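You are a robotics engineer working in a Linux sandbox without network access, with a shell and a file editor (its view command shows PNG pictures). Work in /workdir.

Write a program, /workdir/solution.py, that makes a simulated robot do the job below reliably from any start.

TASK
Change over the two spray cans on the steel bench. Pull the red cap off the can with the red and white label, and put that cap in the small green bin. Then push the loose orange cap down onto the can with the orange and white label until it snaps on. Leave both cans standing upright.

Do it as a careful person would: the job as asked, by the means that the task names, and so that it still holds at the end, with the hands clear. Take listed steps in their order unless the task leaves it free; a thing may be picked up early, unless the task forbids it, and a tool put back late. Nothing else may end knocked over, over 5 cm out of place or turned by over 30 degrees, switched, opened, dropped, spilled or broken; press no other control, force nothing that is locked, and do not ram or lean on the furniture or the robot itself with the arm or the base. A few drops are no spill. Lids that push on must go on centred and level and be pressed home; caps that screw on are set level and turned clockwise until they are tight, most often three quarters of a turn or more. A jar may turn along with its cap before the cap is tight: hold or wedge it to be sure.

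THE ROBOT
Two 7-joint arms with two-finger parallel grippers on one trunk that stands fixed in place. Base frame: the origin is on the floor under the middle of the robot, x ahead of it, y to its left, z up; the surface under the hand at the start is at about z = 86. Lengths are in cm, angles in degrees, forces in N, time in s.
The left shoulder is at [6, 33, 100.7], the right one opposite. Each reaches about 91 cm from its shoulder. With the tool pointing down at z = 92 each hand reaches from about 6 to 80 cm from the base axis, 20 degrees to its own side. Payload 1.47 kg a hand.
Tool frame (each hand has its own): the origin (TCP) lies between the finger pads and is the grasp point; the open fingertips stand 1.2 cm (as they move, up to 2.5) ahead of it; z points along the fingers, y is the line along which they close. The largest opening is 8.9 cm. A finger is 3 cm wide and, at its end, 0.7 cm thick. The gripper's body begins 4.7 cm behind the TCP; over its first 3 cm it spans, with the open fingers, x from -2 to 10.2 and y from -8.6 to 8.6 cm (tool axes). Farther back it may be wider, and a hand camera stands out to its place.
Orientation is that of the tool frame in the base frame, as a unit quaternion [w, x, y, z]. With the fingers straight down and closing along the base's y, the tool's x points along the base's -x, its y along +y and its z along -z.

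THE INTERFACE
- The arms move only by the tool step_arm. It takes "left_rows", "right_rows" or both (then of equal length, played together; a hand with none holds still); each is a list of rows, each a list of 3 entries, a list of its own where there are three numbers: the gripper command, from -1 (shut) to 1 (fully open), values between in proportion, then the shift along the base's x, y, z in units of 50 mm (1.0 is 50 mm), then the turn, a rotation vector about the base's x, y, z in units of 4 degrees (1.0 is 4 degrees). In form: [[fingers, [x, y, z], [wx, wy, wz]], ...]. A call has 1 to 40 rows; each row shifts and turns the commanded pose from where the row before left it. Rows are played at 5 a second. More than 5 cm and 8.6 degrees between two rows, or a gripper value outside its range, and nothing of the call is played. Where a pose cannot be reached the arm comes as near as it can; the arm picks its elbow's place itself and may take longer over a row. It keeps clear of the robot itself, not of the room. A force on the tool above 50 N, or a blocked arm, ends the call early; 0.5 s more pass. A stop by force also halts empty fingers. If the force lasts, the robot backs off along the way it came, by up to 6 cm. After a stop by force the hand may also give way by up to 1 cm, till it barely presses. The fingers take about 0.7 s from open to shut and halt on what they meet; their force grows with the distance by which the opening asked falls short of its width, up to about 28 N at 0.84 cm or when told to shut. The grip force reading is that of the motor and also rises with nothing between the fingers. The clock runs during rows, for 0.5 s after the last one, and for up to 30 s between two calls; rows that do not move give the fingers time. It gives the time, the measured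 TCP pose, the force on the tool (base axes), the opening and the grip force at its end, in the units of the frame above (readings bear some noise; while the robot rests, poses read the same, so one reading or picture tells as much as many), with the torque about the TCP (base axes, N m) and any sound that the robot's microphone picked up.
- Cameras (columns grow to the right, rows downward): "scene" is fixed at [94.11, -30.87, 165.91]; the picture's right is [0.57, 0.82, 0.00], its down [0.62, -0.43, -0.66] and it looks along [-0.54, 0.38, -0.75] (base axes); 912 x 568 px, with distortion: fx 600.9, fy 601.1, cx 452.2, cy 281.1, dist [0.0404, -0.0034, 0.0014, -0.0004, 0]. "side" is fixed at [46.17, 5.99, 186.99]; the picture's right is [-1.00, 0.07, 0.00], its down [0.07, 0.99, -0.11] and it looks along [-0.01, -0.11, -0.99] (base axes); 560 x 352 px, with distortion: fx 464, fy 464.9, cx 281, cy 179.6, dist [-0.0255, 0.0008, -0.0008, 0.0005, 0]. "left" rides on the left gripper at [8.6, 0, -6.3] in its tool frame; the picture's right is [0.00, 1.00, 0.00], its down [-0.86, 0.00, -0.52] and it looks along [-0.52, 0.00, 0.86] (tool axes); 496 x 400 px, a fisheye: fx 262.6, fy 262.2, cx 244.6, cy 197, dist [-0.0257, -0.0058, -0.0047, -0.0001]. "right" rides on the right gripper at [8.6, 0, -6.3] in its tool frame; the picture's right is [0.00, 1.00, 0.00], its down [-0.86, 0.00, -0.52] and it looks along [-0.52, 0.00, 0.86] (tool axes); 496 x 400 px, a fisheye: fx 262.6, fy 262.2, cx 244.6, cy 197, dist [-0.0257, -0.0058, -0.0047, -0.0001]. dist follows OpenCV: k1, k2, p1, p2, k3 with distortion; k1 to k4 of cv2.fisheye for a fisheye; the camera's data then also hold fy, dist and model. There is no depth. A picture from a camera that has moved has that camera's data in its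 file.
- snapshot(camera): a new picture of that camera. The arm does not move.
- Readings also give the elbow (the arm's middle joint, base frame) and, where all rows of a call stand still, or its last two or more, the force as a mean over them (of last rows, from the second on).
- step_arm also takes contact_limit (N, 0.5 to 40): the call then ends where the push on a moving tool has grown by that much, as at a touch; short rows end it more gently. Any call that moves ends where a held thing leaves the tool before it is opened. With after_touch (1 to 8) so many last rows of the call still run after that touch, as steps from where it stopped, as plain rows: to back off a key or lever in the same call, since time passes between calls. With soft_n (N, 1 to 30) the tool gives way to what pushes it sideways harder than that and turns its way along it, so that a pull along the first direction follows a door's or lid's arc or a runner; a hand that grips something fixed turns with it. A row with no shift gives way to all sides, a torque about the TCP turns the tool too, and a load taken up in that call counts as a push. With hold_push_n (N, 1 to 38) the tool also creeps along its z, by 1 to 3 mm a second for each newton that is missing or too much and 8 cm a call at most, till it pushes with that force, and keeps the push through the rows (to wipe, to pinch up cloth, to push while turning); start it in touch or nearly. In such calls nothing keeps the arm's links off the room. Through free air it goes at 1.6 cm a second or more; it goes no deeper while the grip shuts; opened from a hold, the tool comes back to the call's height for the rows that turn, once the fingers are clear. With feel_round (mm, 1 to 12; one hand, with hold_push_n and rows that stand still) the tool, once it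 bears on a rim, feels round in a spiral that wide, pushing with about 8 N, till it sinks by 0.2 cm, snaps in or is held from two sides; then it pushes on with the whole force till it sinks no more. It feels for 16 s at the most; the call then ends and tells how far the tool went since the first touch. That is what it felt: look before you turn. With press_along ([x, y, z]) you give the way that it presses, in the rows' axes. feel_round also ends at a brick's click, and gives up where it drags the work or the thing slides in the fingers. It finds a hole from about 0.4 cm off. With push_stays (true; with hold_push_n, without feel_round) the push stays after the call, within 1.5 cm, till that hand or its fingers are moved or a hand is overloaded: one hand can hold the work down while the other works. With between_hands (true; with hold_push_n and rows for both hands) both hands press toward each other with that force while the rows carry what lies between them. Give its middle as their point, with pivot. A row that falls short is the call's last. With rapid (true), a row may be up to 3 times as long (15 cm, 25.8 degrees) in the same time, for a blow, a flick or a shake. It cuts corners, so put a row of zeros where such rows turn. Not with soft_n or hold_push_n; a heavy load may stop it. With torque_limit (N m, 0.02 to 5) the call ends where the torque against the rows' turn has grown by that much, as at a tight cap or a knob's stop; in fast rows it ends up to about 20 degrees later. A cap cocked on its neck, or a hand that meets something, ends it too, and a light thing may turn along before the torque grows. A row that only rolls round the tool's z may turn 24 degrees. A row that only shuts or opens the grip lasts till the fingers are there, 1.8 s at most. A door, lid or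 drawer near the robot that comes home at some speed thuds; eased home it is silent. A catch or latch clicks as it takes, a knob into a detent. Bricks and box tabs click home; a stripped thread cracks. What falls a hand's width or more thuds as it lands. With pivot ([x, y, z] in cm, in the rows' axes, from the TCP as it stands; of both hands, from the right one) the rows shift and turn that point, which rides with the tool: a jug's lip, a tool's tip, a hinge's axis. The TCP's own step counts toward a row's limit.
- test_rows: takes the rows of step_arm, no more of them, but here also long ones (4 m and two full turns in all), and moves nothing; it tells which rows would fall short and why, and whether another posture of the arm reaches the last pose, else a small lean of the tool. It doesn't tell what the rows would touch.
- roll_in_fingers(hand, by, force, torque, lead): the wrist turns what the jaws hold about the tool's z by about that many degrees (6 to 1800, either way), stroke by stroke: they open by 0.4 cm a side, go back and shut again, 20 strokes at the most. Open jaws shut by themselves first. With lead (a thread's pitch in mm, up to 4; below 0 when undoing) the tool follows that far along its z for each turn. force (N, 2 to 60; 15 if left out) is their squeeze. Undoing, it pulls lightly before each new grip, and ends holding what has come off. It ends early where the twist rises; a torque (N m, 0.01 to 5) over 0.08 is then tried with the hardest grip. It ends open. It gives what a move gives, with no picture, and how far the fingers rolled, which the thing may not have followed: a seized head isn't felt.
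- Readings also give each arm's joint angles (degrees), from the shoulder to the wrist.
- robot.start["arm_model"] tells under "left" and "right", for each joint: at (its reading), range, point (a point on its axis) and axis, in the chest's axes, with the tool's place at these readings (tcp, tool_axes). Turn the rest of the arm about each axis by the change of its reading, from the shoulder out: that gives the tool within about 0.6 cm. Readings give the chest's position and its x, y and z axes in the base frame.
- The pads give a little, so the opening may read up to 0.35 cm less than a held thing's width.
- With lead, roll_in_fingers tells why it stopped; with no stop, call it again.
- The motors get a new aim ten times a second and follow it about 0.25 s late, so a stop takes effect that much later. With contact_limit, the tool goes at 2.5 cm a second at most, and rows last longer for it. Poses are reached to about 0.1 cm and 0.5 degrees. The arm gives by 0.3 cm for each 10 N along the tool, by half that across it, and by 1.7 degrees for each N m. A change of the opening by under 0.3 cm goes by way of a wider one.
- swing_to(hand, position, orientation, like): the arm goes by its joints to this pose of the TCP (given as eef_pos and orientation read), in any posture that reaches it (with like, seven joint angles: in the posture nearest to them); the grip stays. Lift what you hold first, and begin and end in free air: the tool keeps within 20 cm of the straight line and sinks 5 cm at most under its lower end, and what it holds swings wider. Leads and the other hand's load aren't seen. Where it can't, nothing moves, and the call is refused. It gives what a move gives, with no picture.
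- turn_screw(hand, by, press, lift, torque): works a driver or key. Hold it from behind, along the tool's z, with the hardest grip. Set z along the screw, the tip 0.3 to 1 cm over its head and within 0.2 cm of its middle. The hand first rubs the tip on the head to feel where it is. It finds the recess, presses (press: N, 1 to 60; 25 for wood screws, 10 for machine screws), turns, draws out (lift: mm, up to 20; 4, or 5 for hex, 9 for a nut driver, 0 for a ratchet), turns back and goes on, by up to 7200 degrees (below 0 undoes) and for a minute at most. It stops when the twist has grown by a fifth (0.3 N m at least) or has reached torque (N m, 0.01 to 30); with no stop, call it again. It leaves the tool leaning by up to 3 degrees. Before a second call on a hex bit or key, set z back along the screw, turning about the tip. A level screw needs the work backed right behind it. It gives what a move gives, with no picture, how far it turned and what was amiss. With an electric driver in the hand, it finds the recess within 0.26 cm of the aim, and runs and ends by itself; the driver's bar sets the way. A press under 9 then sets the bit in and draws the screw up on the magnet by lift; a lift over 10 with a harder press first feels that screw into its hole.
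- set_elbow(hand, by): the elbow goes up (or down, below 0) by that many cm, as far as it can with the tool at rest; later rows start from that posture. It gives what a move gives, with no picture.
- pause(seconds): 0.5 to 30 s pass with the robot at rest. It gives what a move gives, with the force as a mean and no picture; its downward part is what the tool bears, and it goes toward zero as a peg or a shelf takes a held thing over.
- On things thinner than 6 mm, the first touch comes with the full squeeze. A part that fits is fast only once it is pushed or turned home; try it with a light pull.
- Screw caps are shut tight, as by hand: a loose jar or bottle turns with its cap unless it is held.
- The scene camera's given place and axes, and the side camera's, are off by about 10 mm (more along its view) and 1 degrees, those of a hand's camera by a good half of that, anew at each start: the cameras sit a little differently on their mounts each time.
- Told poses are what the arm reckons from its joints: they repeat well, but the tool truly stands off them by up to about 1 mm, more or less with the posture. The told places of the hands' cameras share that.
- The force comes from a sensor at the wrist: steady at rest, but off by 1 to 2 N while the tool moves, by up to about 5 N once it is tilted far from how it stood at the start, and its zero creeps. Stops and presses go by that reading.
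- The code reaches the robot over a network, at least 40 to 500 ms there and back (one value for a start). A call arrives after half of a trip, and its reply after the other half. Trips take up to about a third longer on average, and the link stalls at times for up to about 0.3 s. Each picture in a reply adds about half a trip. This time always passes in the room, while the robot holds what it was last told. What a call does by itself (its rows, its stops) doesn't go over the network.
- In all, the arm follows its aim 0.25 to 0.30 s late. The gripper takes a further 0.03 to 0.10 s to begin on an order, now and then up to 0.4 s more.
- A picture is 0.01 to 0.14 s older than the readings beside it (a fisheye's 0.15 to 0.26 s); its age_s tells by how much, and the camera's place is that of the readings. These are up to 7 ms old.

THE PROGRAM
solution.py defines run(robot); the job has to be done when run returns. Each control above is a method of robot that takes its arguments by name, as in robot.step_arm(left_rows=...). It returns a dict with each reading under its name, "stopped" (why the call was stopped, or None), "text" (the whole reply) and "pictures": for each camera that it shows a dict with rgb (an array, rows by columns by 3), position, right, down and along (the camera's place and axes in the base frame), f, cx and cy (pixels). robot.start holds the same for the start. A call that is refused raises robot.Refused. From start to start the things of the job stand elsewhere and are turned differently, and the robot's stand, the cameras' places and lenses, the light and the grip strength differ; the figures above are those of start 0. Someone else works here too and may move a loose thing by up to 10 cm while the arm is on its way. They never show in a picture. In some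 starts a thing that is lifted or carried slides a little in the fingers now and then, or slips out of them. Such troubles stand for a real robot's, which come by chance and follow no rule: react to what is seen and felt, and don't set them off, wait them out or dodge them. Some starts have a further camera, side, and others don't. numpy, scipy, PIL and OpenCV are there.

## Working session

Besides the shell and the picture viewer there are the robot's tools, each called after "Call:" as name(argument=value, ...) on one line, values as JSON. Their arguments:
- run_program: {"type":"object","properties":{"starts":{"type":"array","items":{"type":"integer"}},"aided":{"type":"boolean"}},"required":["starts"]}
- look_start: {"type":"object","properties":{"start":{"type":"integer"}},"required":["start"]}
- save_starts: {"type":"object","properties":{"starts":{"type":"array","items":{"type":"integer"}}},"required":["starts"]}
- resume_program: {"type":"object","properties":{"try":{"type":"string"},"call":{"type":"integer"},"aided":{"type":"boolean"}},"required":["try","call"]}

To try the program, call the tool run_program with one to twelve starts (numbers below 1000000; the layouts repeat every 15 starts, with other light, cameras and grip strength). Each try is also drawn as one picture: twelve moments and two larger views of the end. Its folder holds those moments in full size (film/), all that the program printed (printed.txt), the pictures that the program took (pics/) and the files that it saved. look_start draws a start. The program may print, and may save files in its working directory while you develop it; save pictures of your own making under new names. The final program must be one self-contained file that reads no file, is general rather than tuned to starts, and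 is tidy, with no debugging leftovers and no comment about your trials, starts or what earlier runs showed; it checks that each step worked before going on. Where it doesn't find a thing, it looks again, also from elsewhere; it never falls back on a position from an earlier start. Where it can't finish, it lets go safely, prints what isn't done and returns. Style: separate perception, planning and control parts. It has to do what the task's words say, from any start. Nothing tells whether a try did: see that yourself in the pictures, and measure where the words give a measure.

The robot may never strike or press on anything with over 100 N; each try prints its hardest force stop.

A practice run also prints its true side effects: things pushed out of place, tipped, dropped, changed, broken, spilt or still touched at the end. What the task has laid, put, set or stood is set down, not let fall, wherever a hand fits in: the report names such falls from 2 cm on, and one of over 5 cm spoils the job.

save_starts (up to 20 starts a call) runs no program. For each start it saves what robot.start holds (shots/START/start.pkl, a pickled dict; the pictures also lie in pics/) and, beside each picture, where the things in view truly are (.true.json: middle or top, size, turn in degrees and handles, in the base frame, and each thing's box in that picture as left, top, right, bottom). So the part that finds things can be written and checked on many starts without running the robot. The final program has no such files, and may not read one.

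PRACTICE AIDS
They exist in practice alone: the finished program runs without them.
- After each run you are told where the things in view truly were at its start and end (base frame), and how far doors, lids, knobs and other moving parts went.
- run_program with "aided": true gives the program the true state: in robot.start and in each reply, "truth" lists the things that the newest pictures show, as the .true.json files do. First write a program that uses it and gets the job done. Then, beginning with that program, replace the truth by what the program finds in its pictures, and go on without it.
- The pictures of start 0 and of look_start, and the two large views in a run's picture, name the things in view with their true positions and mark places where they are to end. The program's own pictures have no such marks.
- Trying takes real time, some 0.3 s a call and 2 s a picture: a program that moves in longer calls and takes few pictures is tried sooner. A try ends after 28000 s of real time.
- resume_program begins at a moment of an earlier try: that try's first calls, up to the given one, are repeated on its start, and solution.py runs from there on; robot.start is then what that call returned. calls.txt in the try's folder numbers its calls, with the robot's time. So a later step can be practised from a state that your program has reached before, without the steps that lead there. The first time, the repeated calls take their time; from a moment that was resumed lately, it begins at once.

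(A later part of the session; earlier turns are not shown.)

Call:
run_program(starts=[60000,61006,62012,63003,64009,65015,66006,67012,68018,69009,70015,71021])

```text
start 60000: the program ran to its end; ended at 181 s after 131 calls; force stops 0; side effects: none; picture: runs/024_start60000/film.png
truly, at the start (base frame, cm): penetrating oil can middle [49.0, 12.0, 94.1], turned -90.0 degrees; lid middle [49.0, 12.0, 101.3], turned -90.0 degrees; small green bin middle [70.0, 8.2, 89.0], turned 13.0 degrees; brake cleaner can middle [59.0, -14.8, 94.1], turned -110.0 degrees; lid middle [42.0, 0.0, 88.3], turned -90.0 degrees
truly, at the end (base frame, cm): penetrating oil can middle [49.1, 12.0, 94.1], turned -90.0 degrees; lid middle [70.1, 8.1, 88.8], turned -66.0 degrees; small green bin middle [70.0, 8.2, 89.0], turned 13.0 degrees; brake cleaner can middle [59.0, -14.8, 94.1], turned -110.0 degrees; lid middle [59.0, -14.8, 101.3], turned -115.0 degrees; steel cross member middle [65.0, -36.5, 87.9], turned -89.0 degrees; steel cross member middle [69.0, 31.0, 87.9], turned -2.0 degrees; part sensor plunger middle [74.2, -60.0, 90.5], slid to -0.0 (shut 0.0, open 0.6); red jig clamp arm middle [81.1, -64.5, 99.4], turned to 88.0 degrees (shut -3.0, open 91.0); steel cross member middle [87.0, -37.0, 87.9], turned -92.0 degrees
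truly, parts that move: part sensor plunger slides from 0 (shut) to 6 (open) mm: -0 at the start, -0 to -0 on the way, -0 at the end; red jig clamp arm turns from -3 (shut) to 91 (open) degrees: 88 at the start, 88 to 88 on the way, 88 at the end
Done.

start 61006: the program ran to its end; ended at 172 s after 131 calls; force stops 0; side effects: none; picture: runs/024_start61006/film.png
truly, at the start (base frame, cm): penetrating oil can middle [52.4, 13.8, 94.1], turned 105.0 degrees; lid middle [52.4, 13.8, 101.3], turned 105.0 degrees; small green bin middle [69.7, 9.0, 89.0], turned 105.0 degrees; brake cleaner can middle [50.5, -10.3, 94.1], turned 130.0 degrees; lid middle [37.0, 0.0, 88.3], turned -90.0 degrees
truly, at the end (base frame, cm): penetrating oil can middle [52.4, 13.8, 94.1], turned 105.0 degrees; lid middle [69.8, 9.0, 88.8], turned 33.0 degrees; small green bin middle [69.7, 9.0, 89.0], turned 105.0 degrees; brake cleaner can middle [50.4, -10.4, 94.1], turned 130.0 degrees; steel cross member middle [60.0, -36.5, 87.9], turned -89.0 degrees; steel cross member middle [61.0, 31.0, 87.9], turned -2.0 degrees; lid middle [50.4, -10.4, 101.3], turned -106.0 degrees; part sensor plunger middle [69.2, -60.0, 90.5], slid to -0.0 (shut 0.0, open 0.6); red jig clamp arm middle [76.1, -64.5, 99.4], turned to 88.0 degrees (shut -3.0, open 91.0); steel cross member middle [82.0, -37.0, 87.9], turned -92.0 degrees
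truly, parts that move: part sensor plunger slides from 0 (shut) to 6 (open) mm: -0 at the start, -0 to -0 on the way, -0 at the end; red jig clamp arm turns from -3 (shut) to 91 (open) degrees: 88 at the start, 88 to 88 on the way, 88 at the end
Done.

start 62012: the program ran to its end; ended at 154 s after 131 calls; force stops 0; side effects: none; picture: runs/024_start62012/film.png
truly, at the start (base frame, cm): penetrating oil can middle [47.4, 12.0, 94.1], turned -90.0 degrees; lid middle [47.4, 12.0, 101.3], turned -90.0 degrees; small green bin middle [72.3, 9.8, 89.0], turned 156.0 degrees; brake cleaner can middle [47.4, -10.0, 94.1], turned -90.0 degrees; lid middle [42.0, 0.0, 88.3], turned -90.0 degrees
truly, at the end (base frame, cm): penetrating oil can middle [47.4, 12.0, 94.1], turned -90.0 degrees; lid middle [72.3, 9.9, 88.8], turned -127.0 degrees; small green bin middle [72.3, 9.8, 89.0], turned 156.0 degrees; brake cleaner can middle [47.5, -9.9, 94.1], turned -90.0 degrees; lid middle [47.5, -9.9, 101.3], turned -91.0 degrees; steel cross member middle [67.4, 31.0, 87.9], turned -2.0 degrees; steel cross member middle [65.0, -36.5, 87.9], turned -89.0 degrees; part sensor plunger middle [74.2, -60.0, 90.5], slid to -0.0 (shut 0.0, open 0.6)
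truly, parts that move: part sensor plunger slides from 0 (shut) to 6 (open) mm: -0 at the start, -0 to -0 on the way, -0 at the end
Done.

start 63003: the program ran to its end; ended at 148 s after 131 calls; force stops 0; side effects: none; picture: runs/024_start63003/film.png
truly, at the start (base frame, cm): penetrating oil can middle [45.7, 17.0, 94.1], turned -90.0 degrees; lid middle [45.7, 17.0, 101.3], turned -90.0 degrees; small green bin middle [67.4, 8.6, 89.0], turned 139.0 degrees; brake cleaner can middle [45.7, -5.0, 94.1], turned -90.0 degrees; lid middle [42.0, 5.0, 88.3], turned -90.0 degrees; steel cross member middle [65.7, 36.0, 87.9], turned -2.0 degrees
truly, at the end (base frame, cm): penetrating oil can middle [45.6, 17.0, 94.1], turned -90.0 degrees; lid middle [67.4, 8.7, 88.8], turned -111.0 degrees; small green bin middle [67.4, 8.6, 89.0], turned 139.0 degrees; brake cleaner can middle [45.7, -5.0, 94.1], turned -90.0 degrees; steel cross member middle [65.0, -31.5, 87.9], turned -89.0 degrees; steel cross member middle [65.7, 36.0, 87.9], turned -2.0 degrees; lid middle [45.7, -5.0, 101.3], turned -107.0 degrees; part sensor plunger middle [74.2, -55.0, 90.5], slid to -0.0 (shut 0.0, open 0.6); red jig clamp arm middle [81.1, -59.5, 99.4], turned to 88.0 degrees (shut -3.0, open 91.0); part sensor plunger middle [62.8, -70.0, 90.5], slid to -0.0 (shut 0.0, open 0.6); steel cross member middle [87.0, -32.0, 87.9], turned -92.0 degrees
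truly, parts that move: part sensor plunger slides from 0 (shut) to 6 (open) mm: -0 at the start, -0 to -0 on the way, -0 at the end; red jig clamp arm turns from -3 (shut) to 91 (open) degrees: 88 at the start, 88 to 88 on the way, 88 at the end
Done.

start 64009: the program ran to its end; ended at 210 s after 131 calls; force stops 0; side effects: none; picture: runs/024_start64009/film.png
truly, at the start (base frame, cm): penetrating oil can middle [59.4, 21.8, 94.1], turned -109.0 degrees; lid middle [59.4, 21.8, 101.3], turned -109.0 degrees; small green bin middle [77.9, 6.9, 89.0], turned 38.0 degrees; brake cleaner can middle [55.3, -7.1, 94.1], turned 163.0 degrees; lid middle [37.0, 5.0, 88.3], turned -90.0 degrees
truly, at the end (base frame, cm): penetrating oil can middle [59.5, 21.8, 94.1], turned -110.0 degrees; lid middle [77.9, 6.7, 88.8], turned -67.0 degrees; small green bin middle [77.9, 6.9, 89.0], turned 38.0 degrees; brake cleaner can middle [55.2, -7.1, 94.1], turned 163.0 degrees; steel cross member middle [60.0, -31.5, 87.9], turned -89.0 degrees; steel cross member middle [64.8, 36.0, 87.9], turned -2.0 degrees; lid middle [55.2, -7.1, 101.3], turned -112.0 degrees; part sensor plunger middle [69.2, -55.0, 90.5], slid to -0.0 (shut 0.0, open 0.6); red jig clamp arm middle [76.1, -59.5, 99.4], turned to 88.0 degrees (shut -3.0, open 91.0); steel cross member middle [82.0, -32.0, 87.9], turned -92.0 degrees; part sensor plunger middle [57.8, -70.0, 90.5], slid to -0.0 (shut 0.0, open 0.6); red jig clamp middle [83.5, -59.5, 94.4], turned to 88.0 degrees (shut 0.0, open 88.0)
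truly, parts that move: red jig clamp arm turns from -3 (shut) to 91 (open) degrees: 88 at the start, 88 to 88 on the way, 88 at the end; part sensor plunger slides from 0 (shut) to 6 (open) mm: -0 at the start, -0 to -0 on the way, -0 at the end; red jig clamp turns from 0 (shut) to 88 (open) degrees: 88 at the start, 88 to 88 on the way, 88 at the end
Done.

start 65015: the program ran to its end; ended at 147 s after 131 calls; force stops 0; side effects: none; picture: runs/024_start65015/film.png
truly, at the start (base frame, cm): penetrating oil can middle [59.3, 11.7, 94.1], turned -40.0 degrees; lid middle [59.3, 11.7, 101.3], turned -40.0 degrees; small green bin middle [89.4, -3.9, 89.0], turned 83.0 degrees; brake cleaner can middle [58.7, -4.8, 94.1], turned 128.0 degrees; lid middle [42.0, 0.0, 88.3], turned -90.0 degrees
truly, at the end (base frame, cm): penetrating oil can middle [59.4, 11.7, 94.1], turned -39.0 degrees; lid middle [90.2, -5.4, 88.8], turned -83.0 degrees; small green bin middle [89.4, -3.9, 89.0], turned 83.0 degrees; brake cleaner can middle [58.6, -4.9, 94.1], turned 128.0 degrees; steel cross member middle [65.0, -36.5, 87.9], turned -88.0 degrees; lid middle [58.6, -4.9, 101.3], turned -106.0 degrees; part sensor plunger middle [74.2, -60.0, 90.5], slid to -0.0 (shut 0.0, open 0.6); red jig clamp arm middle [81.1, -64.5, 99.4], turned to 88.0 degrees (shut -3.0, open 91.0); steel cross member middle [86.1, 31.0, 87.9], turned -2.0 degrees; steel cross member middle [87.0, -37.0, 87.9], turned -92.0 degrees
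truly, parts that move: part sensor plunger slides from 0 (shut) to 6 (open) mm: -0 at the start, -0 to -0 on the way, -0 at the end; red jig clamp arm turns from -3 (shut) to 91 (open) degrees: 88 at the start, 88 to 88 on the way, 88 at the end
Done.

start 66006: the program ran to its end; ended at 169 s after 131 calls; force stops 0; side effects: none; picture: runs/024_start66006/film.png
truly, at the start (base frame, cm): penetrating oil can middle [59.7, 8.4, 94.1], turned 72.0 degrees; lid middle [59.7, 8.4, 101.3], turned 72.0 degrees; small green bin middle [88.9, 2.5, 89.0], turned -26.0 degrees; brake cleaner can middle [57.5, -4.7, 94.1], turned 39.0 degrees; lid middle [42.0, 5.0, 88.3], turned -90.0 degrees; steel cross member middle [65.0, -31.5, 87.9], turned -89.0 degrees
truly, at the end (base frame, cm): penetrating oil can middle [59.7, 8.4, 94.1], turned 72.0 degrees; lid middle [87.3, 2.0, 88.8], turned 15.0 degrees; small green bin middle [88.9, 2.5, 89.0], turned -26.0 degrees; brake cleaner can middle [57.6, -4.6, 94.1], turned 39.0 degrees; steel cross member middle [65.0, -31.5, 87.9], turned -89.0 degrees; lid middle [57.6, -4.6, 101.3], turned -108.0 degrees; part sensor plunger middle [74.2, -55.0, 90.5], slid to -0.0 (shut 0.0, open 0.6); red jig clamp arm middle [81.1, -59.5, 99.4], turned to 88.0 degrees (shut -3.0, open 91.0); steel cross member middle [82.5, 36.0, 87.9], turned -2.0 degrees; part sensor plunger middle [62.8, -70.0, 90.5], slid to -0.0 (shut 0.0, open 0.6); steel cross member middle [87.0, -32.0, 87.9], turned -92.0 degrees
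truly, parts that move: part sensor plunger slides from 0 (shut) to 6 (open) mm: -0 at the start, -0 to -0 on the way, -0 at the end; red jig clamp arm turns from -3 (shut) to 91 (open) degrees: 88 at the start, 88 to 88 on the way, 88 at the end
Done.

start 67012: the program ran to its end; ended at 169 s after 131 calls; force stops 0; side effects: none; picture: runs/024_start67012/film.png
truly, at the start (base frame, cm): penetrating oil can middle [50.0, 12.0, 94.1], turned -90.0 degrees; lid middle [50.0, 12.0, 101.3], turned -90.0 degrees; small green bin middle [70.8, -3.7, 89.0], turned 172.0 degrees; brake cleaner can middle [50.0, -10.0, 94.1], turned -90.0 degrees; lid middle [42.0, 0.0, 88.3], turned -90.0 degrees
truly, at the end (base frame, cm): penetrating oil can middle [50.0, 12.0, 94.1], turned -90.0 degrees; lid middle [70.8, -3.6, 88.8], turned -99.0 degrees; small green bin middle [70.8, -3.7, 89.0], turned 172.0 degrees; brake cleaner can middle [50.1, -10.0, 94.1], turned -90.0 degrees; steel cross member middle [65.0, -36.5, 87.9], turned -89.0 degrees; lid middle [50.1, -10.0, 101.3], turned -106.0 degrees; steel cross member middle [70.0, 31.0, 87.9], turned -2.0 degrees; part sensor plunger middle [74.2, -60.0, 90.5], slid to -0.0 (shut 0.0, open 0.6); red jig clamp arm middle [81.1, -64.5, 99.4], turned to 88.0 degrees (shut -3.0, open 91.0); steel cross member middle [87.0, -37.0, 87.9], turned -92.0 degrees
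truly, parts that move: part sensor plunger slides from 0 (shut) to 6 (open) mm: -0 at the start, -0 to -0 on the way, -0 at the end; red jig clamp arm turns from -3 (shut) to 91 (open) degrees: 88 at the start, 88 to 88 on the way, 88 at the end
Done.

start 68018: the program ran to its end; ended at 152 s after 131 calls; force stops 0; side effects: none; picture: runs/024_start68018/film.png
truly, at the start (base frame, cm): penetrating oil can middle [51.7, 2.0, 94.1], turned -122.0 degrees; lid middle [51.7, 2.0, 101.3], turned -122.0 degrees; small green bin middle [68.1, 0.0, 89.0], turned -3.0 degrees; brake cleaner can middle [51.7, -15.7, 94.1], turned 101.0 degrees; lid middle [37.0, -5.0, 88.3], turned -90.0 degrees; steel cross member middle [60.0, -41.5, 87.9], turned -89.0 degrees
truly, at the end (base frame, cm): penetrating oil can middle [51.7, 2.0, 94.1], turned -122.0 degrees; lid middle [68.2, 0.2, 88.8], turned -133.0 degrees; small green bin middle [68.1, 0.0, 89.0], turned -3.0 degrees; brake cleaner can middle [51.5, -15.7, 94.1], turned 101.0 degrees; lid middle [51.5, -15.7, 101.3], turned -113.0 degrees; steel cross member middle [60.0, -41.5, 87.9], turned -89.0 degrees; steel cross member middle [67.0, 26.0, 87.9], turned -2.0 degrees; steel cross member middle [82.0, -42.0, 87.9], turned -92.0 degrees; part sensor plunger middle [69.2, -65.0, 90.5], slid to -0.0 (shut 0.0, open 0.6); red jig clamp arm middle [76.0, -69.5, 99.4], turned to 88.0 degrees (shut -3.0, open 91.0)
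truly, parts that move: part sensor plunger slides from 0 (shut) to 6 (open) mm: -0 at the start, -0 to -0 on the way, -0 at the end; red jig clamp arm turns from -3 (shut) to 91 (open) degrees: 88 at the start, 88 to 88 on the way, 88 at the end
Done.

start 69009: the program ran to its end; ended at 172 s after 131 calls; force stops 0; side effects: none; picture: runs/024_start69009/film.png
truly, at the start (base frame, cm): penetrating oil can middle [37.0, 17.0, 94.1], turned -90.0 degrees; lid middle [37.0, 17.0, 101.3], turned -90.0 degrees; small green bin middle [63.0, 7.1, 89.0], turned -30.0 degrees; brake cleaner can middle [56.1, -8.5, 94.1], turned 89.0 degrees; lid middle [42.0, 5.0, 88.3], turned -90.0 degrees
truly, at the end (base frame, cm): penetrating oil can middle [36.9, 17.0, 94.1], turned -90.0 degrees; lid middle [63.1, 7.1, 88.8], turned -130.0 degrees; small green bin middle [63.0, 7.1, 89.0], turned -30.0 degrees; brake cleaner can middle [55.9, -8.5, 94.1], turned 89.0 degrees; steel cross member middle [57.0, 36.0, 87.9], turned -2.0 degrees; steel cross member middle [65.0, -31.5, 87.9], turned -89.0 degrees; lid middle [55.9, -8.5, 101.3], turned -115.0 degrees; part sensor plunger middle [74.2, -55.0, 90.5], slid to -0.0 (shut 0.0, open 0.6); red jig clamp arm middle [81.1, -59.5, 99.4], turned to 88.0 degrees (shut -3.0, open 91.0); part sensor plunger middle [62.8, -70.0, 90.5], slid to -0.0 (shut 0.0, open 0.6); steel cross member middle [87.0, -32.0, 87.9], turned -92.0 degrees
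truly, parts that move: red jig clamp arm turns from -3 (shut) to 91 (open) degrees: 88 at the start, 88 to 88 on the way, 88 at the end; part sensor plunger slides from 0 (shut) to 6 (open) mm: -0 at the start, -0 to -0 on the way, -0 at the end
Done.

start 70015: the program ran to its end; ended at 150 s after 131 calls; force stops 0; side effects: none; picture: runs/024_start70015/film.png
truly, at the start (base frame, cm): penetrating oil can middle [68.9, 10.9, 94.1], turned -145.0 degrees; lid middle [68.9, 10.9, 101.3], turned -145.0 degrees; small green bin middle [91.3, 4.7, 89.0], turned 173.0 degrees; brake cleaner can middle [68.6, -10.2, 94.1], turned -13.0 degrees; lid middle [42.0, 0.0, 88.3], turned -90.0 degrees
truly, at the end (base frame, cm): penetrating oil can middle [69.0, 11.0, 94.1], turned -145.0 degrees; lid middle [87.6, 5.1, 88.8], turned -105.0 degrees; small green bin middle [91.3, 4.7, 89.0], turned 173.0 degrees; brake cleaner can middle [68.6, -10.1, 94.1], turned -13.0 degrees; steel cross member middle [65.0, -36.5, 87.9], turned -88.0 degrees; lid middle [68.6, -10.1, 101.3], turned -164.0 degrees; part sensor plunger middle [74.2, -60.0, 90.5], slid to -0.0 (shut 0.0, open 0.6); red jig clamp arm middle [81.1, -64.5, 99.4], turned to 88.0 degrees (shut -3.0, open 91.0); steel cross member middle [86.1, 31.0, 87.9], turned -2.0 degrees; steel cross member middle [87.0, -37.0, 87.9], turned -92.0 degrees
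truly, parts that move: part sensor plunger slides from 0 (shut) to 6 (open) mm: -0 at the start, -0 to -0 on the way, -0 at the end; red jig clamp arm turns from -3 (shut) to 91 (open) degrees: 88 at the start, 88 to 88 on the way, 88 at the end
Done.

start 71021: the program ran to its end; ended at 168 s after 131 calls; force stops 0; side effects: none; picture: runs/024_start71021/film.png
truly, at the start (base frame, cm): penetrating oil can middle [56.7, 6.2, 94.1], turned 139.0 degrees; lid middle [56.7, 6.2, 101.3], turned 139.0 degrees; small green bin middle [78.3, -7.5, 89.0], turned 48.0 degrees; brake cleaner can middle [48.7, -18.9, 94.1], turned -5.0 degrees; lid middle [32.0, -10.0, 88.3], turned -90.0 degrees
truly, at the end (base frame, cm): penetrating oil can middle [56.8, 6.2, 94.1], turned 140.0 degrees; lid middle [79.2, -8.3, 88.8], turned 34.0 degrees; small green bin middle [78.3, -7.5, 89.0], turned 48.0 degrees; brake cleaner can middle [48.7, -18.9, 94.1], turned -5.0 degrees; lid middle [48.7, -18.9, 101.3], turned -135.0 degrees; steel cross member middle [55.0, -46.5, 87.9], turned -88.0 degrees; steel cross member middle [59.9, 21.0, 87.9], turned -2.0 degrees; steel cross member middle [77.0, -47.0, 87.9], turned -92.0 degrees; part sensor plunger middle [64.2, -70.0, 90.5], slid to -0.0 (shut 0.0, open 0.6); red jig clamp arm middle [71.1, -74.5, 99.4], turned to 88.0 degrees (shut -3.0, open 91.0)
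truly, parts that move: part sensor plunger slides from 0 (shut) to 6 (open) mm: -0 at the start, -0 to -0 on the way, -0 at the end; red jig clamp arm turns from -3 (shut) to 91 (open) degrees: 88 at the start, 88 to 88 on the way, 88 at the end
Done.
```

```bash
cd /workdir && md5sum solution.py && wc -l solution.py && ls runs | tail -15 && grep -n "open(\|pickle\|imwrite\|truth" solution.py | head
```

```text
02dadd12d376f5e64e3dca5ed1d64e87  solution.py
1676 solution.py
021_start24
022_start29
023_start29
024_start60000
024_start61006
024_start62012
024_start63003
024_start64009
024_start65015
024_start66006
024_start67012
024_start68018
024_start69009
024_start70015
024_start71021
```

View /workdir/runs/024_start70015/film.png

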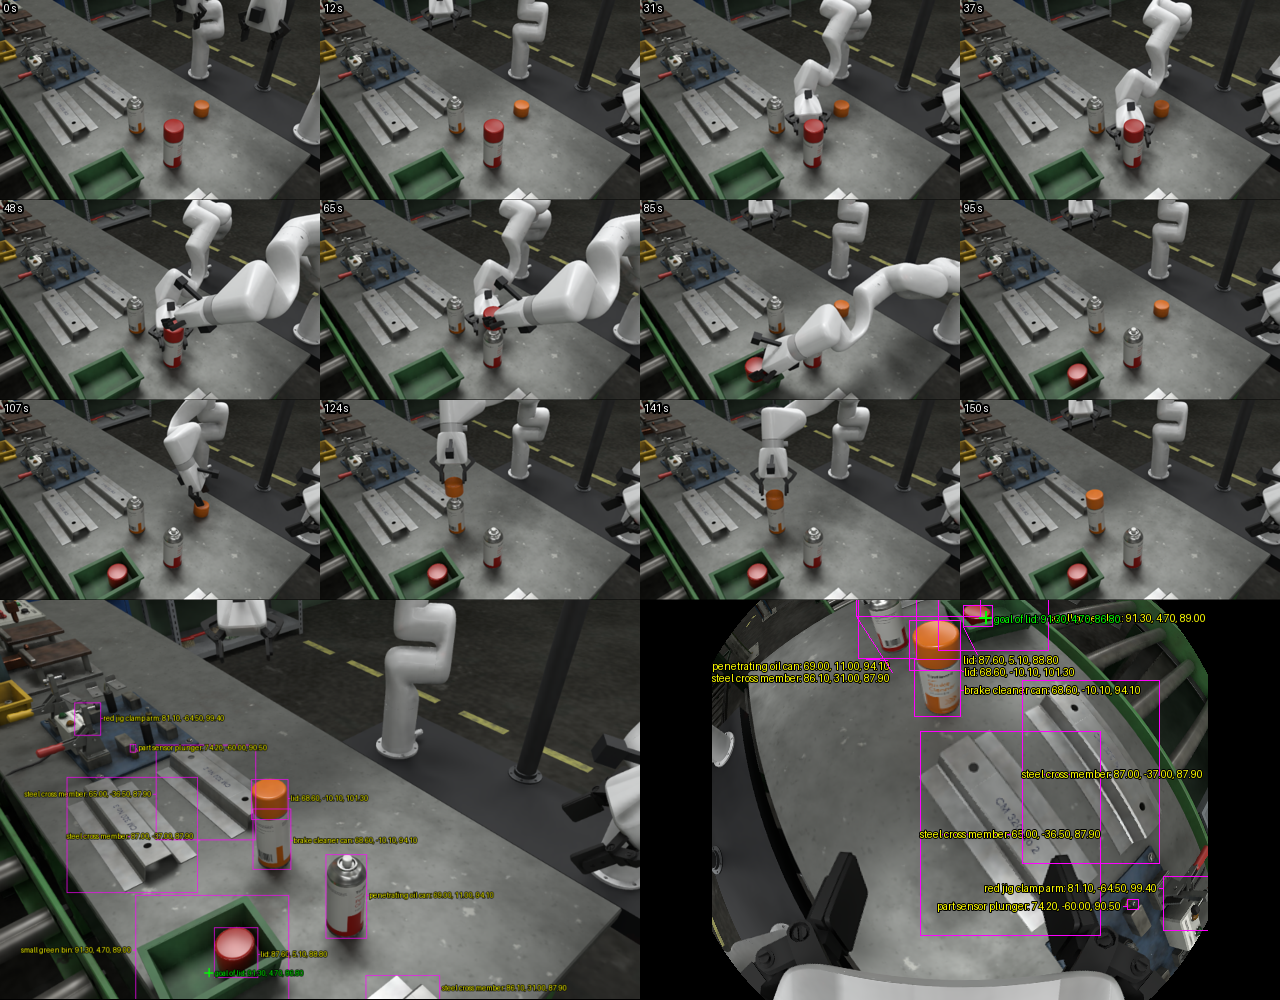

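Call:
run_program(starts=[81012,82513,84014,85527,87028,88529,90031,91537,93040,94549,96053,97555])

```text
start 81012: the program ran to its end; ended at 196 s after 131 calls; force stops 0; side effects: none; picture: runs/025_start81012/film.png
truly, at the start (base frame, cm): penetrating oil can middle [56.0, 10.1, 94.1], turned -80.0 degrees; lid middle [56.0, 10.1, 101.3], turned -80.0 degrees; small green bin middle [68.2, -12.2, 89.0], turned 129.0 degrees; brake cleaner can middle [45.8, -9.9, 94.1], turned 64.0 degrees; lid middle [32.0, -10.0, 88.3], turned -90.0 degrees
truly, at the end (base frame, cm): penetrating oil can middle [56.2, 10.0, 94.1], turned -79.0 degrees; lid middle [68.2, -12.1, 88.8], turned -107.0 degrees; small green bin middle [68.2, -12.2, 89.0], turned 129.0 degrees; brake cleaner can middle [45.6, -9.9, 94.1], turned 64.0 degrees; steel cross member middle [55.0, -46.5, 87.9], turned -89.0 degrees; lid middle [45.6, -9.9, 101.3], turned -77.0 degrees; steel cross member middle [77.0, -47.0, 87.9], turned -92.0 degrees; steel cross member middle [77.3, 21.0, 87.9], turned -2.0 degrees; part sensor plunger middle [64.2, -70.0, 90.5], slid to -0.0 (shut 0.0, open 0.6); red jig clamp arm middle [71.0, -74.5, 99.4], turned to 88.0 degrees (shut -3.0, open 91.0)
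truly, parts that move: part sensor plunger slides from 0 (shut) to 6 (open) mm: -0 at the start, -0 to -0 on the way, -0 at the end; red jig clamp arm turns from -3 (shut) to 91 (open) degrees: 88 at the start, 88 to 88 on the way, 88 at the end
Done.

start 82513: the program ran to its end; ended at 163 s after 133 calls; force stops 0; side effects: none; picture: runs/025_start82513/film.png
truly, at the start (base frame, cm): penetrating oil can middle [72.2, 21.7, 94.1], turned 77.0 degrees; lid middle [72.2, 21.7, 101.3], turned 77.0 degrees; small green bin middle [90.6, -3.7, 89.0], turned -95.0 degrees; brake cleaner can middle [72.5, 3.0, 94.1], turned 41.0 degrees; lid middle [47.0, 5.0, 88.3], turned -90.0 degrees
truly, at the end (base frame, cm): penetrating oil can middle [72.3, 21.7, 94.1], turned 77.0 degrees; lid middle [90.5, -4.9, 88.8], turned 20.0 degrees; small green bin middle [90.6, -3.7, 89.0], turned -95.0 degrees; brake cleaner can middle [72.5, 3.1, 94.1], turned 41.0 degrees; steel cross member middle [70.0, -31.5, 87.9], turned -88.0 degrees; part sensor plunger middle [79.2, -55.0, 90.5], slid to -0.0 (shut 0.0, open 0.6); lid middle [72.5, 3.1, 101.3], turned -38.0 degrees
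truly, parts that move: part sensor plunger slides from 0 (shut) to 6 (open) mm: -0 at the start, -0 to -0 on the way, -0 at the end
Done.

start 84014: the program ran to its end; ended at 165 s after 131 calls; force stops 0; side effects: none; picture: runs/025_start84014/film.png
truly, at the start (base frame, cm): penetrating oil can middle [58.9, 6.5, 94.1], turned 50.0 degrees; lid middle [58.9, 6.5, 101.3], turned 50.0 degrees; small green bin middle [75.5, 7.9, 89.0], turned 102.0 degrees; brake cleaner can middle [58.9, -14.5, 94.1], turned 118.0 degrees; lid middle [42.0, 0.0, 88.3], turned -90.0 degrees
truly, at the end (base frame, cm): penetrating oil can middle [59.0, 6.5, 94.1], turned 50.0 degrees; lid middle [75.7, 7.8, 88.8], turned 139.0 degrees; small green bin middle [75.5, 7.9, 89.0], turned 102.0 degrees; brake cleaner can middle [58.7, -14.5, 94.1], turned 118.0 degrees; lid middle [58.7, -14.5, 101.3], turned -113.0 degrees; steel cross member middle [60.1, 31.0, 87.9], turned -2.0 degrees; steel cross member middle [65.0, -36.5, 87.9], turned -89.0 degrees; part sensor plunger middle [74.2, -60.0, 90.5], slid to -0.0 (shut 0.0, open 0.6); red jig clamp arm middle [81.1, -64.5, 99.4], turned to 88.0 degrees (shut -3.0, open 91.0); steel cross member middle [87.0, -37.0, 87.9], turned -92.0 degrees
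truly, parts that move: part sensor plunger slides from 0 (shut) to 6 (open) mm: -0 at the start, -0 to -0 on the way, -0 at the end; red jig clamp arm turns from -3 (shut) to 91 (open) degrees: 88 at the start, 88 to 88 on the way, 88 at the end
Done.

start 85527: the program ran to its end; ended at 188 s after 131 calls; force stops 0; side effects: none; picture: runs/025_start85527/film.png
truly, at the start (base frame, cm): penetrating oil can middle [56.0, 10.1, 94.1], turned -80.0 degrees; lid middle [56.0, 10.1, 101.3], turned -80.0 degrees; small green bin middle [68.2, -12.2, 89.0], turned 129.0 degrees; brake cleaner can middle [45.8, -9.9, 94.1], turned 64.0 degrees; lid middle [32.0, -10.0, 88.3], turned -90.0 degrees
truly, at the end (base frame, cm): penetrating oil can middle [56.0, 10.1, 94.1], turned -79.0 degrees; lid middle [68.3, -12.1, 88.8], turned -115.0 degrees; small green bin middle [68.2, -12.2, 89.0], turned 129.0 degrees; brake cleaner can middle [45.7, -9.8, 94.1], turned 64.0 degrees; steel cross member middle [55.0, -46.5, 87.9], turned -89.0 degrees; lid middle [45.7, -9.8, 101.3], turned -83.0 degrees; steel cross member middle [77.0, -47.0, 87.9], turned -92.0 degrees; steel cross member middle [77.3, 21.0, 87.9], turned -2.0 degrees; part sensor plunger middle [64.2, -70.0, 90.5], slid to -0.0 (shut 0.0, open 0.6); red jig clamp arm middle [71.0, -74.5, 99.4], turned to 88.0 degrees (shut -3.0, open 91.0)
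truly, parts that move: part sensor plunger slides from 0 (shut) to 6 (open) mm: -0 at the start, -0 to -0 on the way, -0 at the end; red jig clamp arm turns from -3 (shut) to 91 (open) degrees: 88 at the start, 88 to 88 on the way, 88 at the end
Done.

start 87028: the program ran to its end; ended at 199 s after 131 calls; force stops 0; side effects: none; picture: runs/025_start87028/film.png
truly, at the start (base frame, cm): penetrating oil can middle [72.2, 21.7, 94.1], turned 77.0 degrees; lid middle [72.2, 21.7, 101.3], turned 77.0 degrees; small green bin middle [90.6, -3.7, 89.0], turned -95.0 degrees; brake cleaner can middle [72.5, 3.0, 94.1], turned 41.0 degrees; lid middle [47.0, 5.0, 88.3], turned -90.0 degrees
truly, at the end (base frame, cm): penetrating oil can middle [72.4, 21.7, 94.1], turned 78.0 degrees; lid middle [91.8, -4.9, 88.8], turned 26.0 degrees; small green bin middle [90.6, -3.7, 89.0], turned -95.0 degrees; brake cleaner can middle [72.5, 3.0, 94.1], turned 41.0 degrees; steel cross member middle [70.0, -31.5, 87.9], turned -89.0 degrees; lid middle [72.5, 3.0, 101.3], turned -38.0 degrees; part sensor plunger middle [79.2, -55.0, 90.5], slid to -0.0 (shut 0.0, open 0.6)
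truly, parts that move: part sensor plunger slides from 0 (shut) to 6 (open) mm: -0 at the start, -0 to -0 on the way, -0 at the end; red jig clamp arm turns from -3 (shut) to 91 (open) degrees: 88 at the start, 88 to 88 on the way, 88 at the end
Done.

start 88529: the program ran to its end; ended at 149 s after 131 calls; force stops 0; side effects: none; picture: runs/025_start88529/film.png
truly, at the start (base frame, cm): penetrating oil can middle [58.9, 6.5, 94.1], turned 50.0 degrees; lid middle [58.9, 6.5, 101.3], turned 50.0 degrees; small green bin middle [75.5, 7.9, 89.0], turned 102.0 degrees; brake cleaner can middle [58.9, -14.5, 94.1], turned 118.0 degrees; lid middle [42.0, 0.0, 88.3], turned -90.0 degrees; steel cross member middle [60.1, 31.0, 87.9], turned -2.0 degrees
truly, at the end (base frame, cm): penetrating oil can middle [59.0, 6.4, 94.1], turned 49.0 degrees; lid middle [75.6, 7.8, 88.8], turned 138.0 degrees; small green bin middle [75.5, 7.9, 89.0], turned 102.0 degrees; brake cleaner can middle [58.8, -14.6, 94.1], turned 118.0 degrees; lid middle [58.8, -14.6, 101.3], turned -112.0 degrees; steel cross member middle [65.0, -36.5, 87.9], turned -89.0 degrees; steel cross member middle [60.1, 31.0, 87.9], turned -2.0 degrees; part sensor plunger middle [74.2, -60.0, 90.5], slid to -0.0 (shut 0.0, open 0.6); red jig clamp arm middle [81.1, -64.5, 99.4], turned to 88.0 degrees (shut -3.0, open 91.0); steel cross member middle [87.0, -37.0, 87.9], turned -92.0 degrees
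truly, parts that move: part sensor plunger slides from 0 (shut) to 6 (open) mm: -0 at the start, -0 to -0 on the way, -0 at the end; red jig clamp arm turns from -3 (shut) to 91 (open) degrees: 88 at the start, 88 to 88 on the way, 88 at the end
Done.

start 90031: the program ran to its end; ended at 202 s after 131 calls; force stops 0; side effects: none; picture: runs/025_start90031/film.png
truly, at the start (base frame, cm): penetrating oil can middle [52.4, 13.8, 94.1], turned 105.0 degrees; lid middle [52.4, 13.8, 101.3], turned 105.0 degrees; small green bin middle [69.7, 9.0, 89.0], turned 105.0 degrees; brake cleaner can middle [50.5, -10.3, 94.1], turned 130.0 degrees; lid middle [37.0, 0.0, 88.3], turned -90.0 degrees; steel cross member middle [60.0, -36.5, 87.9], turned -88.0 degrees; steel cross member middle [61.0, 31.0, 87.9], turned -2.0 degrees
truly, at the end (base frame, cm): penetrating oil can middle [52.4, 13.8, 94.1], turned 105.0 degrees; lid middle [69.5, 9.0, 88.8], turned 27.0 degrees; small green bin middle [69.7, 9.0, 89.0], turned 105.0 degrees; brake cleaner can middle [50.4, -10.3, 94.1], turned 131.0 degrees; steel cross member middle [61.0, 31.0, 87.9], turned -2.0 degrees; lid middle [50.4, -10.3, 101.3], turned -109.0 degrees; steel cross member middle [60.0, -36.5, 87.9], turned -88.0 degrees; part sensor plunger middle [69.2, -60.0, 90.5], slid to -0.0 (shut 0.0, open 0.6); red jig clamp arm middle [76.1, -64.5, 99.4], turned to 88.0 degrees (shut -3.0, open 91.0); steel cross member middle [82.0, -37.0, 87.9], turned -92.0 degrees
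truly, parts that move: part sensor plunger slides from 0 (shut) to 6 (open) mm: -0 at the start, -0 to -0 on the way, -0 at the end; red jig clamp arm turns from -3 (shut) to 91 (open) degrees: 88 at the start, 88 to 88 on the way, 88 at the end
Done.

start 91537: the program ran to its end; ended at 204 s after 131 calls; force stops 0; side effects: none; picture: runs/025_start91537/film.png
truly, at the start (base frame, cm): penetrating oil can middle [50.0, 12.0, 94.1], turned -90.0 degrees; lid middle [50.0, 12.0, 101.3], turned -90.0 degrees; small green bin middle [70.8, -3.7, 89.0], turned 172.0 degrees; brake cleaner can middle [50.0, -10.0, 94.1], turned -90.0 degrees; lid middle [42.0, 0.0, 88.3], turned -90.0 degrees
truly, at the end (base frame, cm): penetrating oil can middle [50.1, 11.9, 94.1], turned -89.0 degrees; lid middle [70.7, -3.6, 88.8], turned -95.0 degrees; small green bin middle [70.8, -3.7, 89.0], turned 172.0 degrees; brake cleaner can middle [50.0, -10.0, 94.1], turned -90.0 degrees; lid middle [50.0, -10.0, 101.3], turned -101.0 degrees; steel cross member middle [70.0, 31.0, 87.9], turned -2.0 degrees; steel cross member middle [65.0, -36.5, 87.9], turned -89.0 degrees; part sensor plunger middle [74.2, -60.0, 90.5], slid to -0.0 (shut 0.0, open 0.6)
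truly, parts that move: part sensor plunger slides from 0 (shut) to 6 (open) mm: -0 at the start, -0 to -0 on the way, -0 at the end; red jig clamp arm turns from -3 (shut) to 91 (open) degrees: 88 at the start, 88 to 88 on the way, 88 at the end
Done.

start 93040: the program ran to its end; ended at 141 s after 131 calls; force stops 0; side effects: none; picture: runs/025_start93040/film.png
truly, at the start (base frame, cm): penetrating oil can middle [68.9, 10.9, 94.1], turned -145.0 degrees; lid middle [68.9, 10.9, 101.3], turned -145.0 degrees; small green bin middle [91.3, 4.7, 89.0], turned 173.0 degrees; brake cleaner can middle [68.6, -10.2, 94.1], turned -13.0 degrees; lid middle [42.0, 0.0, 88.3], turned -90.0 degrees
truly, at the end (base frame, cm): penetrating oil can middle [69.1, 10.8, 94.1], turned -147.0 degrees; lid middle [87.7, 5.3, 88.8], turned -115.0 degrees; small green bin middle [91.3, 4.7, 89.0], turned 173.0 degrees; brake cleaner can middle [68.6, -10.2, 94.1], turned -13.0 degrees; steel cross member middle [65.0, -36.5, 87.9], turned -89.0 degrees; lid middle [68.6, -10.2, 101.3], turned -152.0 degrees; part sensor plunger middle [74.2, -60.0, 90.5], slid to -0.0 (shut 0.0, open 0.6); red jig clamp arm middle [81.1, -64.5, 99.4], turned to 88.0 degrees (shut -3.0, open 91.0); steel cross member middle [86.1, 31.0, 87.9], turned -2.0 degrees; steel cross member middle [87.0, -37.0, 87.9], turned -92.0 degrees
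truly, parts that move: part sensor plunger slides from 0 (shut) to 6 (open) mm: -0 at the start, -0 to -0 on the way, -0 at the end; red jig clamp arm turns from -3 (shut) to 91 (open) degrees: 88 at the start, 88 to 88 on the way, 88 at the end
Done.

start 94549: the program ran to its end; ended at 185 s after 137 calls; force stops 0; side effects: none; picture: runs/025_start94549/film.png
truly, at the start (base frame, cm): penetrating oil can middle [59.4, 21.8, 94.1], turned -109.0 degrees; lid middle [59.4, 21.8, 101.3], turned -109.0 degrees; small green bin middle [77.9, 6.9, 89.0], turned 38.0 degrees; brake cleaner can middle [55.3, -7.1, 94.1], turned 163.0 degrees; lid middle [37.0, 5.0, 88.3], turned -90.0 degrees; steel cross member middle [60.0, -31.5, 87.9], turned -88.0 degrees
truly, at the end (base frame, cm): penetrating oil can middle [59.5, 21.7, 94.1], turned -110.0 degrees; lid middle [77.9, 6.9, 88.8], turned -63.0 degrees; small green bin middle [77.9, 6.9, 89.0], turned 38.0 degrees; brake cleaner can middle [55.2, -7.2, 94.1], turned 163.0 degrees; steel cross member middle [60.0, -31.5, 87.9], turned -88.0 degrees; steel cross member middle [64.8, 36.0, 87.9], turned -2.0 degrees; lid middle [55.2, -7.2, 101.3], turned -110.0 degrees; part sensor plunger middle [69.2, -55.0, 90.5], slid to -0.0 (shut 0.0, open 0.6); red jig clamp arm middle [76.1, -59.5, 99.4], turned to 88.0 degrees (shut -3.0, open 91.0); steel cross member middle [82.0, -32.0, 87.9], turned -92.0 degrees; part sensor plunger middle [57.8, -70.0, 90.5], slid to -0.0 (shut 0.0, open 0.6); red jig clamp middle [83.6, -59.5, 94.4], turned to 88.0 degrees (shut 0.0, open 88.0)
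truly, parts that move: part sensor plunger slides from 0 (shut) to 6 (open) mm: -0 at the start, -0 to -0 on the way, -0 at the end; red jig clamp arm turns from -3 (shut) to 91 (open) degrees: 88 at the start, 88 to 88 on the way, 88 at the end; red jig clamp turns from 0 (shut) to 88 (open) degrees: 88 at the start, 88 to 88 on the way, 88 at the end
Done.

start 96053: the program ran to its end; ended at 146 s after 131 calls; force stops 0; side effects: none; picture: runs/025_start96053/film.png
truly, at the start (base frame, cm): penetrating oil can middle [51.7, 2.0, 94.1], turned -122.0 degrees; lid middle [51.7, 2.0, 101.3], turned -122.0 degrees; small green bin middle [68.1, 0.0, 89.0], turned -3.0 degrees; brake cleaner can middle [51.7, -15.7, 94.1], turned 101.0 degrees; lid middle [37.0, -5.0, 88.3], turned -90.0 degrees
truly, at the end (base frame, cm): penetrating oil can middle [51.7, 2.0, 94.1], turned -122.0 degrees; lid middle [68.1, 0.1, 88.8], turned -150.0 degrees; small green bin middle [68.1, 0.0, 89.0], turned -3.0 degrees; brake cleaner can middle [51.6, -15.7, 94.1], turned 101.0 degrees; lid middle [51.6, -15.7, 101.3], turned -117.0 degrees; steel cross member middle [60.0, -41.5, 87.9], turned -88.0 degrees; steel cross member middle [67.0, 26.0, 87.9], turned -2.0 degrees; steel cross member middle [82.0, -42.0, 87.9], turned -92.0 degrees; part sensor plunger middle [69.2, -65.0, 90.5], slid to -0.0 (shut 0.0, open 0.6); red jig clamp arm middle [76.1, -69.5, 99.4], turned to 88.0 degrees (shut -3.0, open 91.0)
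truly, parts that move: part sensor plunger slides from 0 (shut) to 6 (open) mm: -0 at the start, -0 to -0 on the way, -0 at the end; red jig clamp arm turns from -3 (shut) to 91 (open) degrees: 88 at the start, 88 to 88 on the way, 88 at the end
Done.

start 97555: the program ran to its end; ended at 181 s after 131 calls; force stops 0; side effects: none; picture: runs/025_start97555/film.png
truly, at the start (base frame, cm): penetrating oil can middle [68.9, 10.9, 94.1], turned -145.0 degrees; lid middle [68.9, 10.9, 101.3], turned -145.0 degrees; small green bin middle [91.3, 4.7, 89.0], turned 173.0 degrees; brake cleaner can middle [68.6, -10.2, 94.1], turned -13.0 degrees; lid middle [42.0, 0.0, 88.3], turned -90.0 degrees
truly, at the end (base frame, cm): penetrating oil can middle [69.0, 10.9, 94.1], turned -146.0 degrees; lid middle [87.1, 5.1, 88.8], turned -112.0 degrees; small green bin middle [91.3, 4.7, 89.0], turned 173.0 degrees; brake cleaner can middle [68.6, -10.2, 94.1], turned -13.0 degrees; steel cross member middle [65.0, -36.5, 87.9], turned -89.0 degrees; lid middle [68.6, -10.2, 101.3], turned -147.0 degrees; part sensor plunger middle [74.2, -60.0, 90.5], slid to -0.0 (shut 0.0, open 0.6); red jig clamp arm middle [81.1, -64.5, 99.4], turned to 88.0 degrees (shut -3.0, open 91.0); steel cross member middle [86.1, 31.0, 87.9], turned -2.0 degrees; steel cross member middle [87.0, -37.0, 87.9], turned -92.0 degrees
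truly, parts that move: part sensor plunger slides from 0 (shut) to 6 (open) mm: -0 at the start, -0 to -0 on the way, -0 at the end; red jig clamp arm turns from -3 (shut) to 91 (open) degrees: 88 at the start, 88 to 88 on the way, 88 at the end
Done.
```

```bash
cd /workdir && for d in runs/024_* runs/025_*; do echo "$d: $(tr '\n' '|' < $d/printed.txt)"; done; md5sum solution.py; ls runs/025_start94549; diff <(awk '{print $2,$3}' runs/025_start94549/calls.txt | head -3) /dev/null; head -5 runs/025_start94549/calls.txt
```

```text
runs/024_start60000: Done.|
runs/024_start61006: Done.|
runs/024_start62012: Done.|
runs/024_start63003: Done.|
runs/024_start64009: Done.|
runs/024_start65015: Done.|
runs/024_start66006: Done.|
runs/024_start67012: Done.|
runs/024_start68018: Done.|
runs/024_start69009: Done.|
runs/024_start70015: Done.|
runs/024_start71021: Done.|
runs/025_start81012: Done.|
runs/025_start82513: Done.|
runs/025_start84014: Done.|
runs/025_start85527: Done.|
runs/025_start87028: Done.|
runs/025_start88529: Done.|
runs/025_start90031: Done.|
runs/025_start91537: Done.|
runs/025_start93040: Done.|
runs/025_start94549: Done.|
runs/025_start96053: Done.|
runs/025_start97555: Done.|
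02dadd12d376f5e64e3dca5ed1d64e87  solution.py
calls.txt
film
film.png
pics
printed.txt
solution.py
1,3d0
< 1.5 s
< 6.7 s
< 7.2 s
1 1.5 s test_rows
2 6.7 s step_arm
3 7.2 s test_rows
4 12.8 s step_arm
5 13.0 s snapshot
```

View /workdir/runs/025_start82513/film.png

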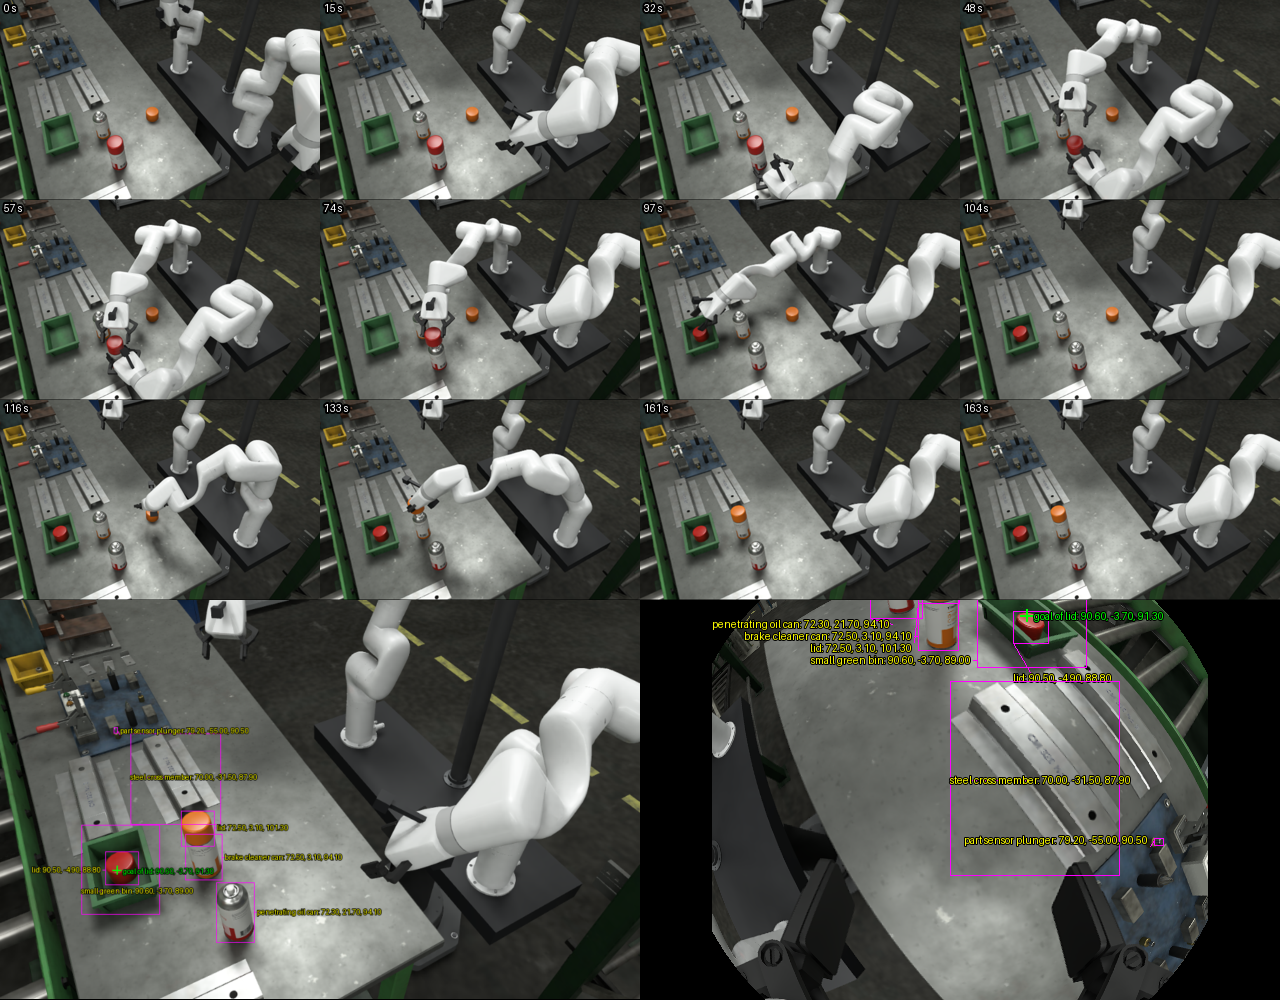

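```bash
cd /workdir && for s in 94549 82513; do echo == $s; diff <(awk '{print $4}' runs/025_start96053/calls.txt) <(awk '{print $4}' runs/025_start$s/calls.txt); done; grep -n "print(" solution.py; for d in runs/024_* ; do echo -n "$(wc -l < $d/calls.txt) "; done
```

```text
== 94549
68a69,74
> snapshot
> snapshot
> snapshot
> snapshot
> step_arm
> step_arm
== 82513
121a122,123
> step_arm
> step_arm
1654:                print(f"Setback: {trouble}.")
1669:        print(f"Not done: {'; '.join(undone)}." if undone else "Done.")
131 131 131 131 131 131 131 131 131 131 131 131 
```

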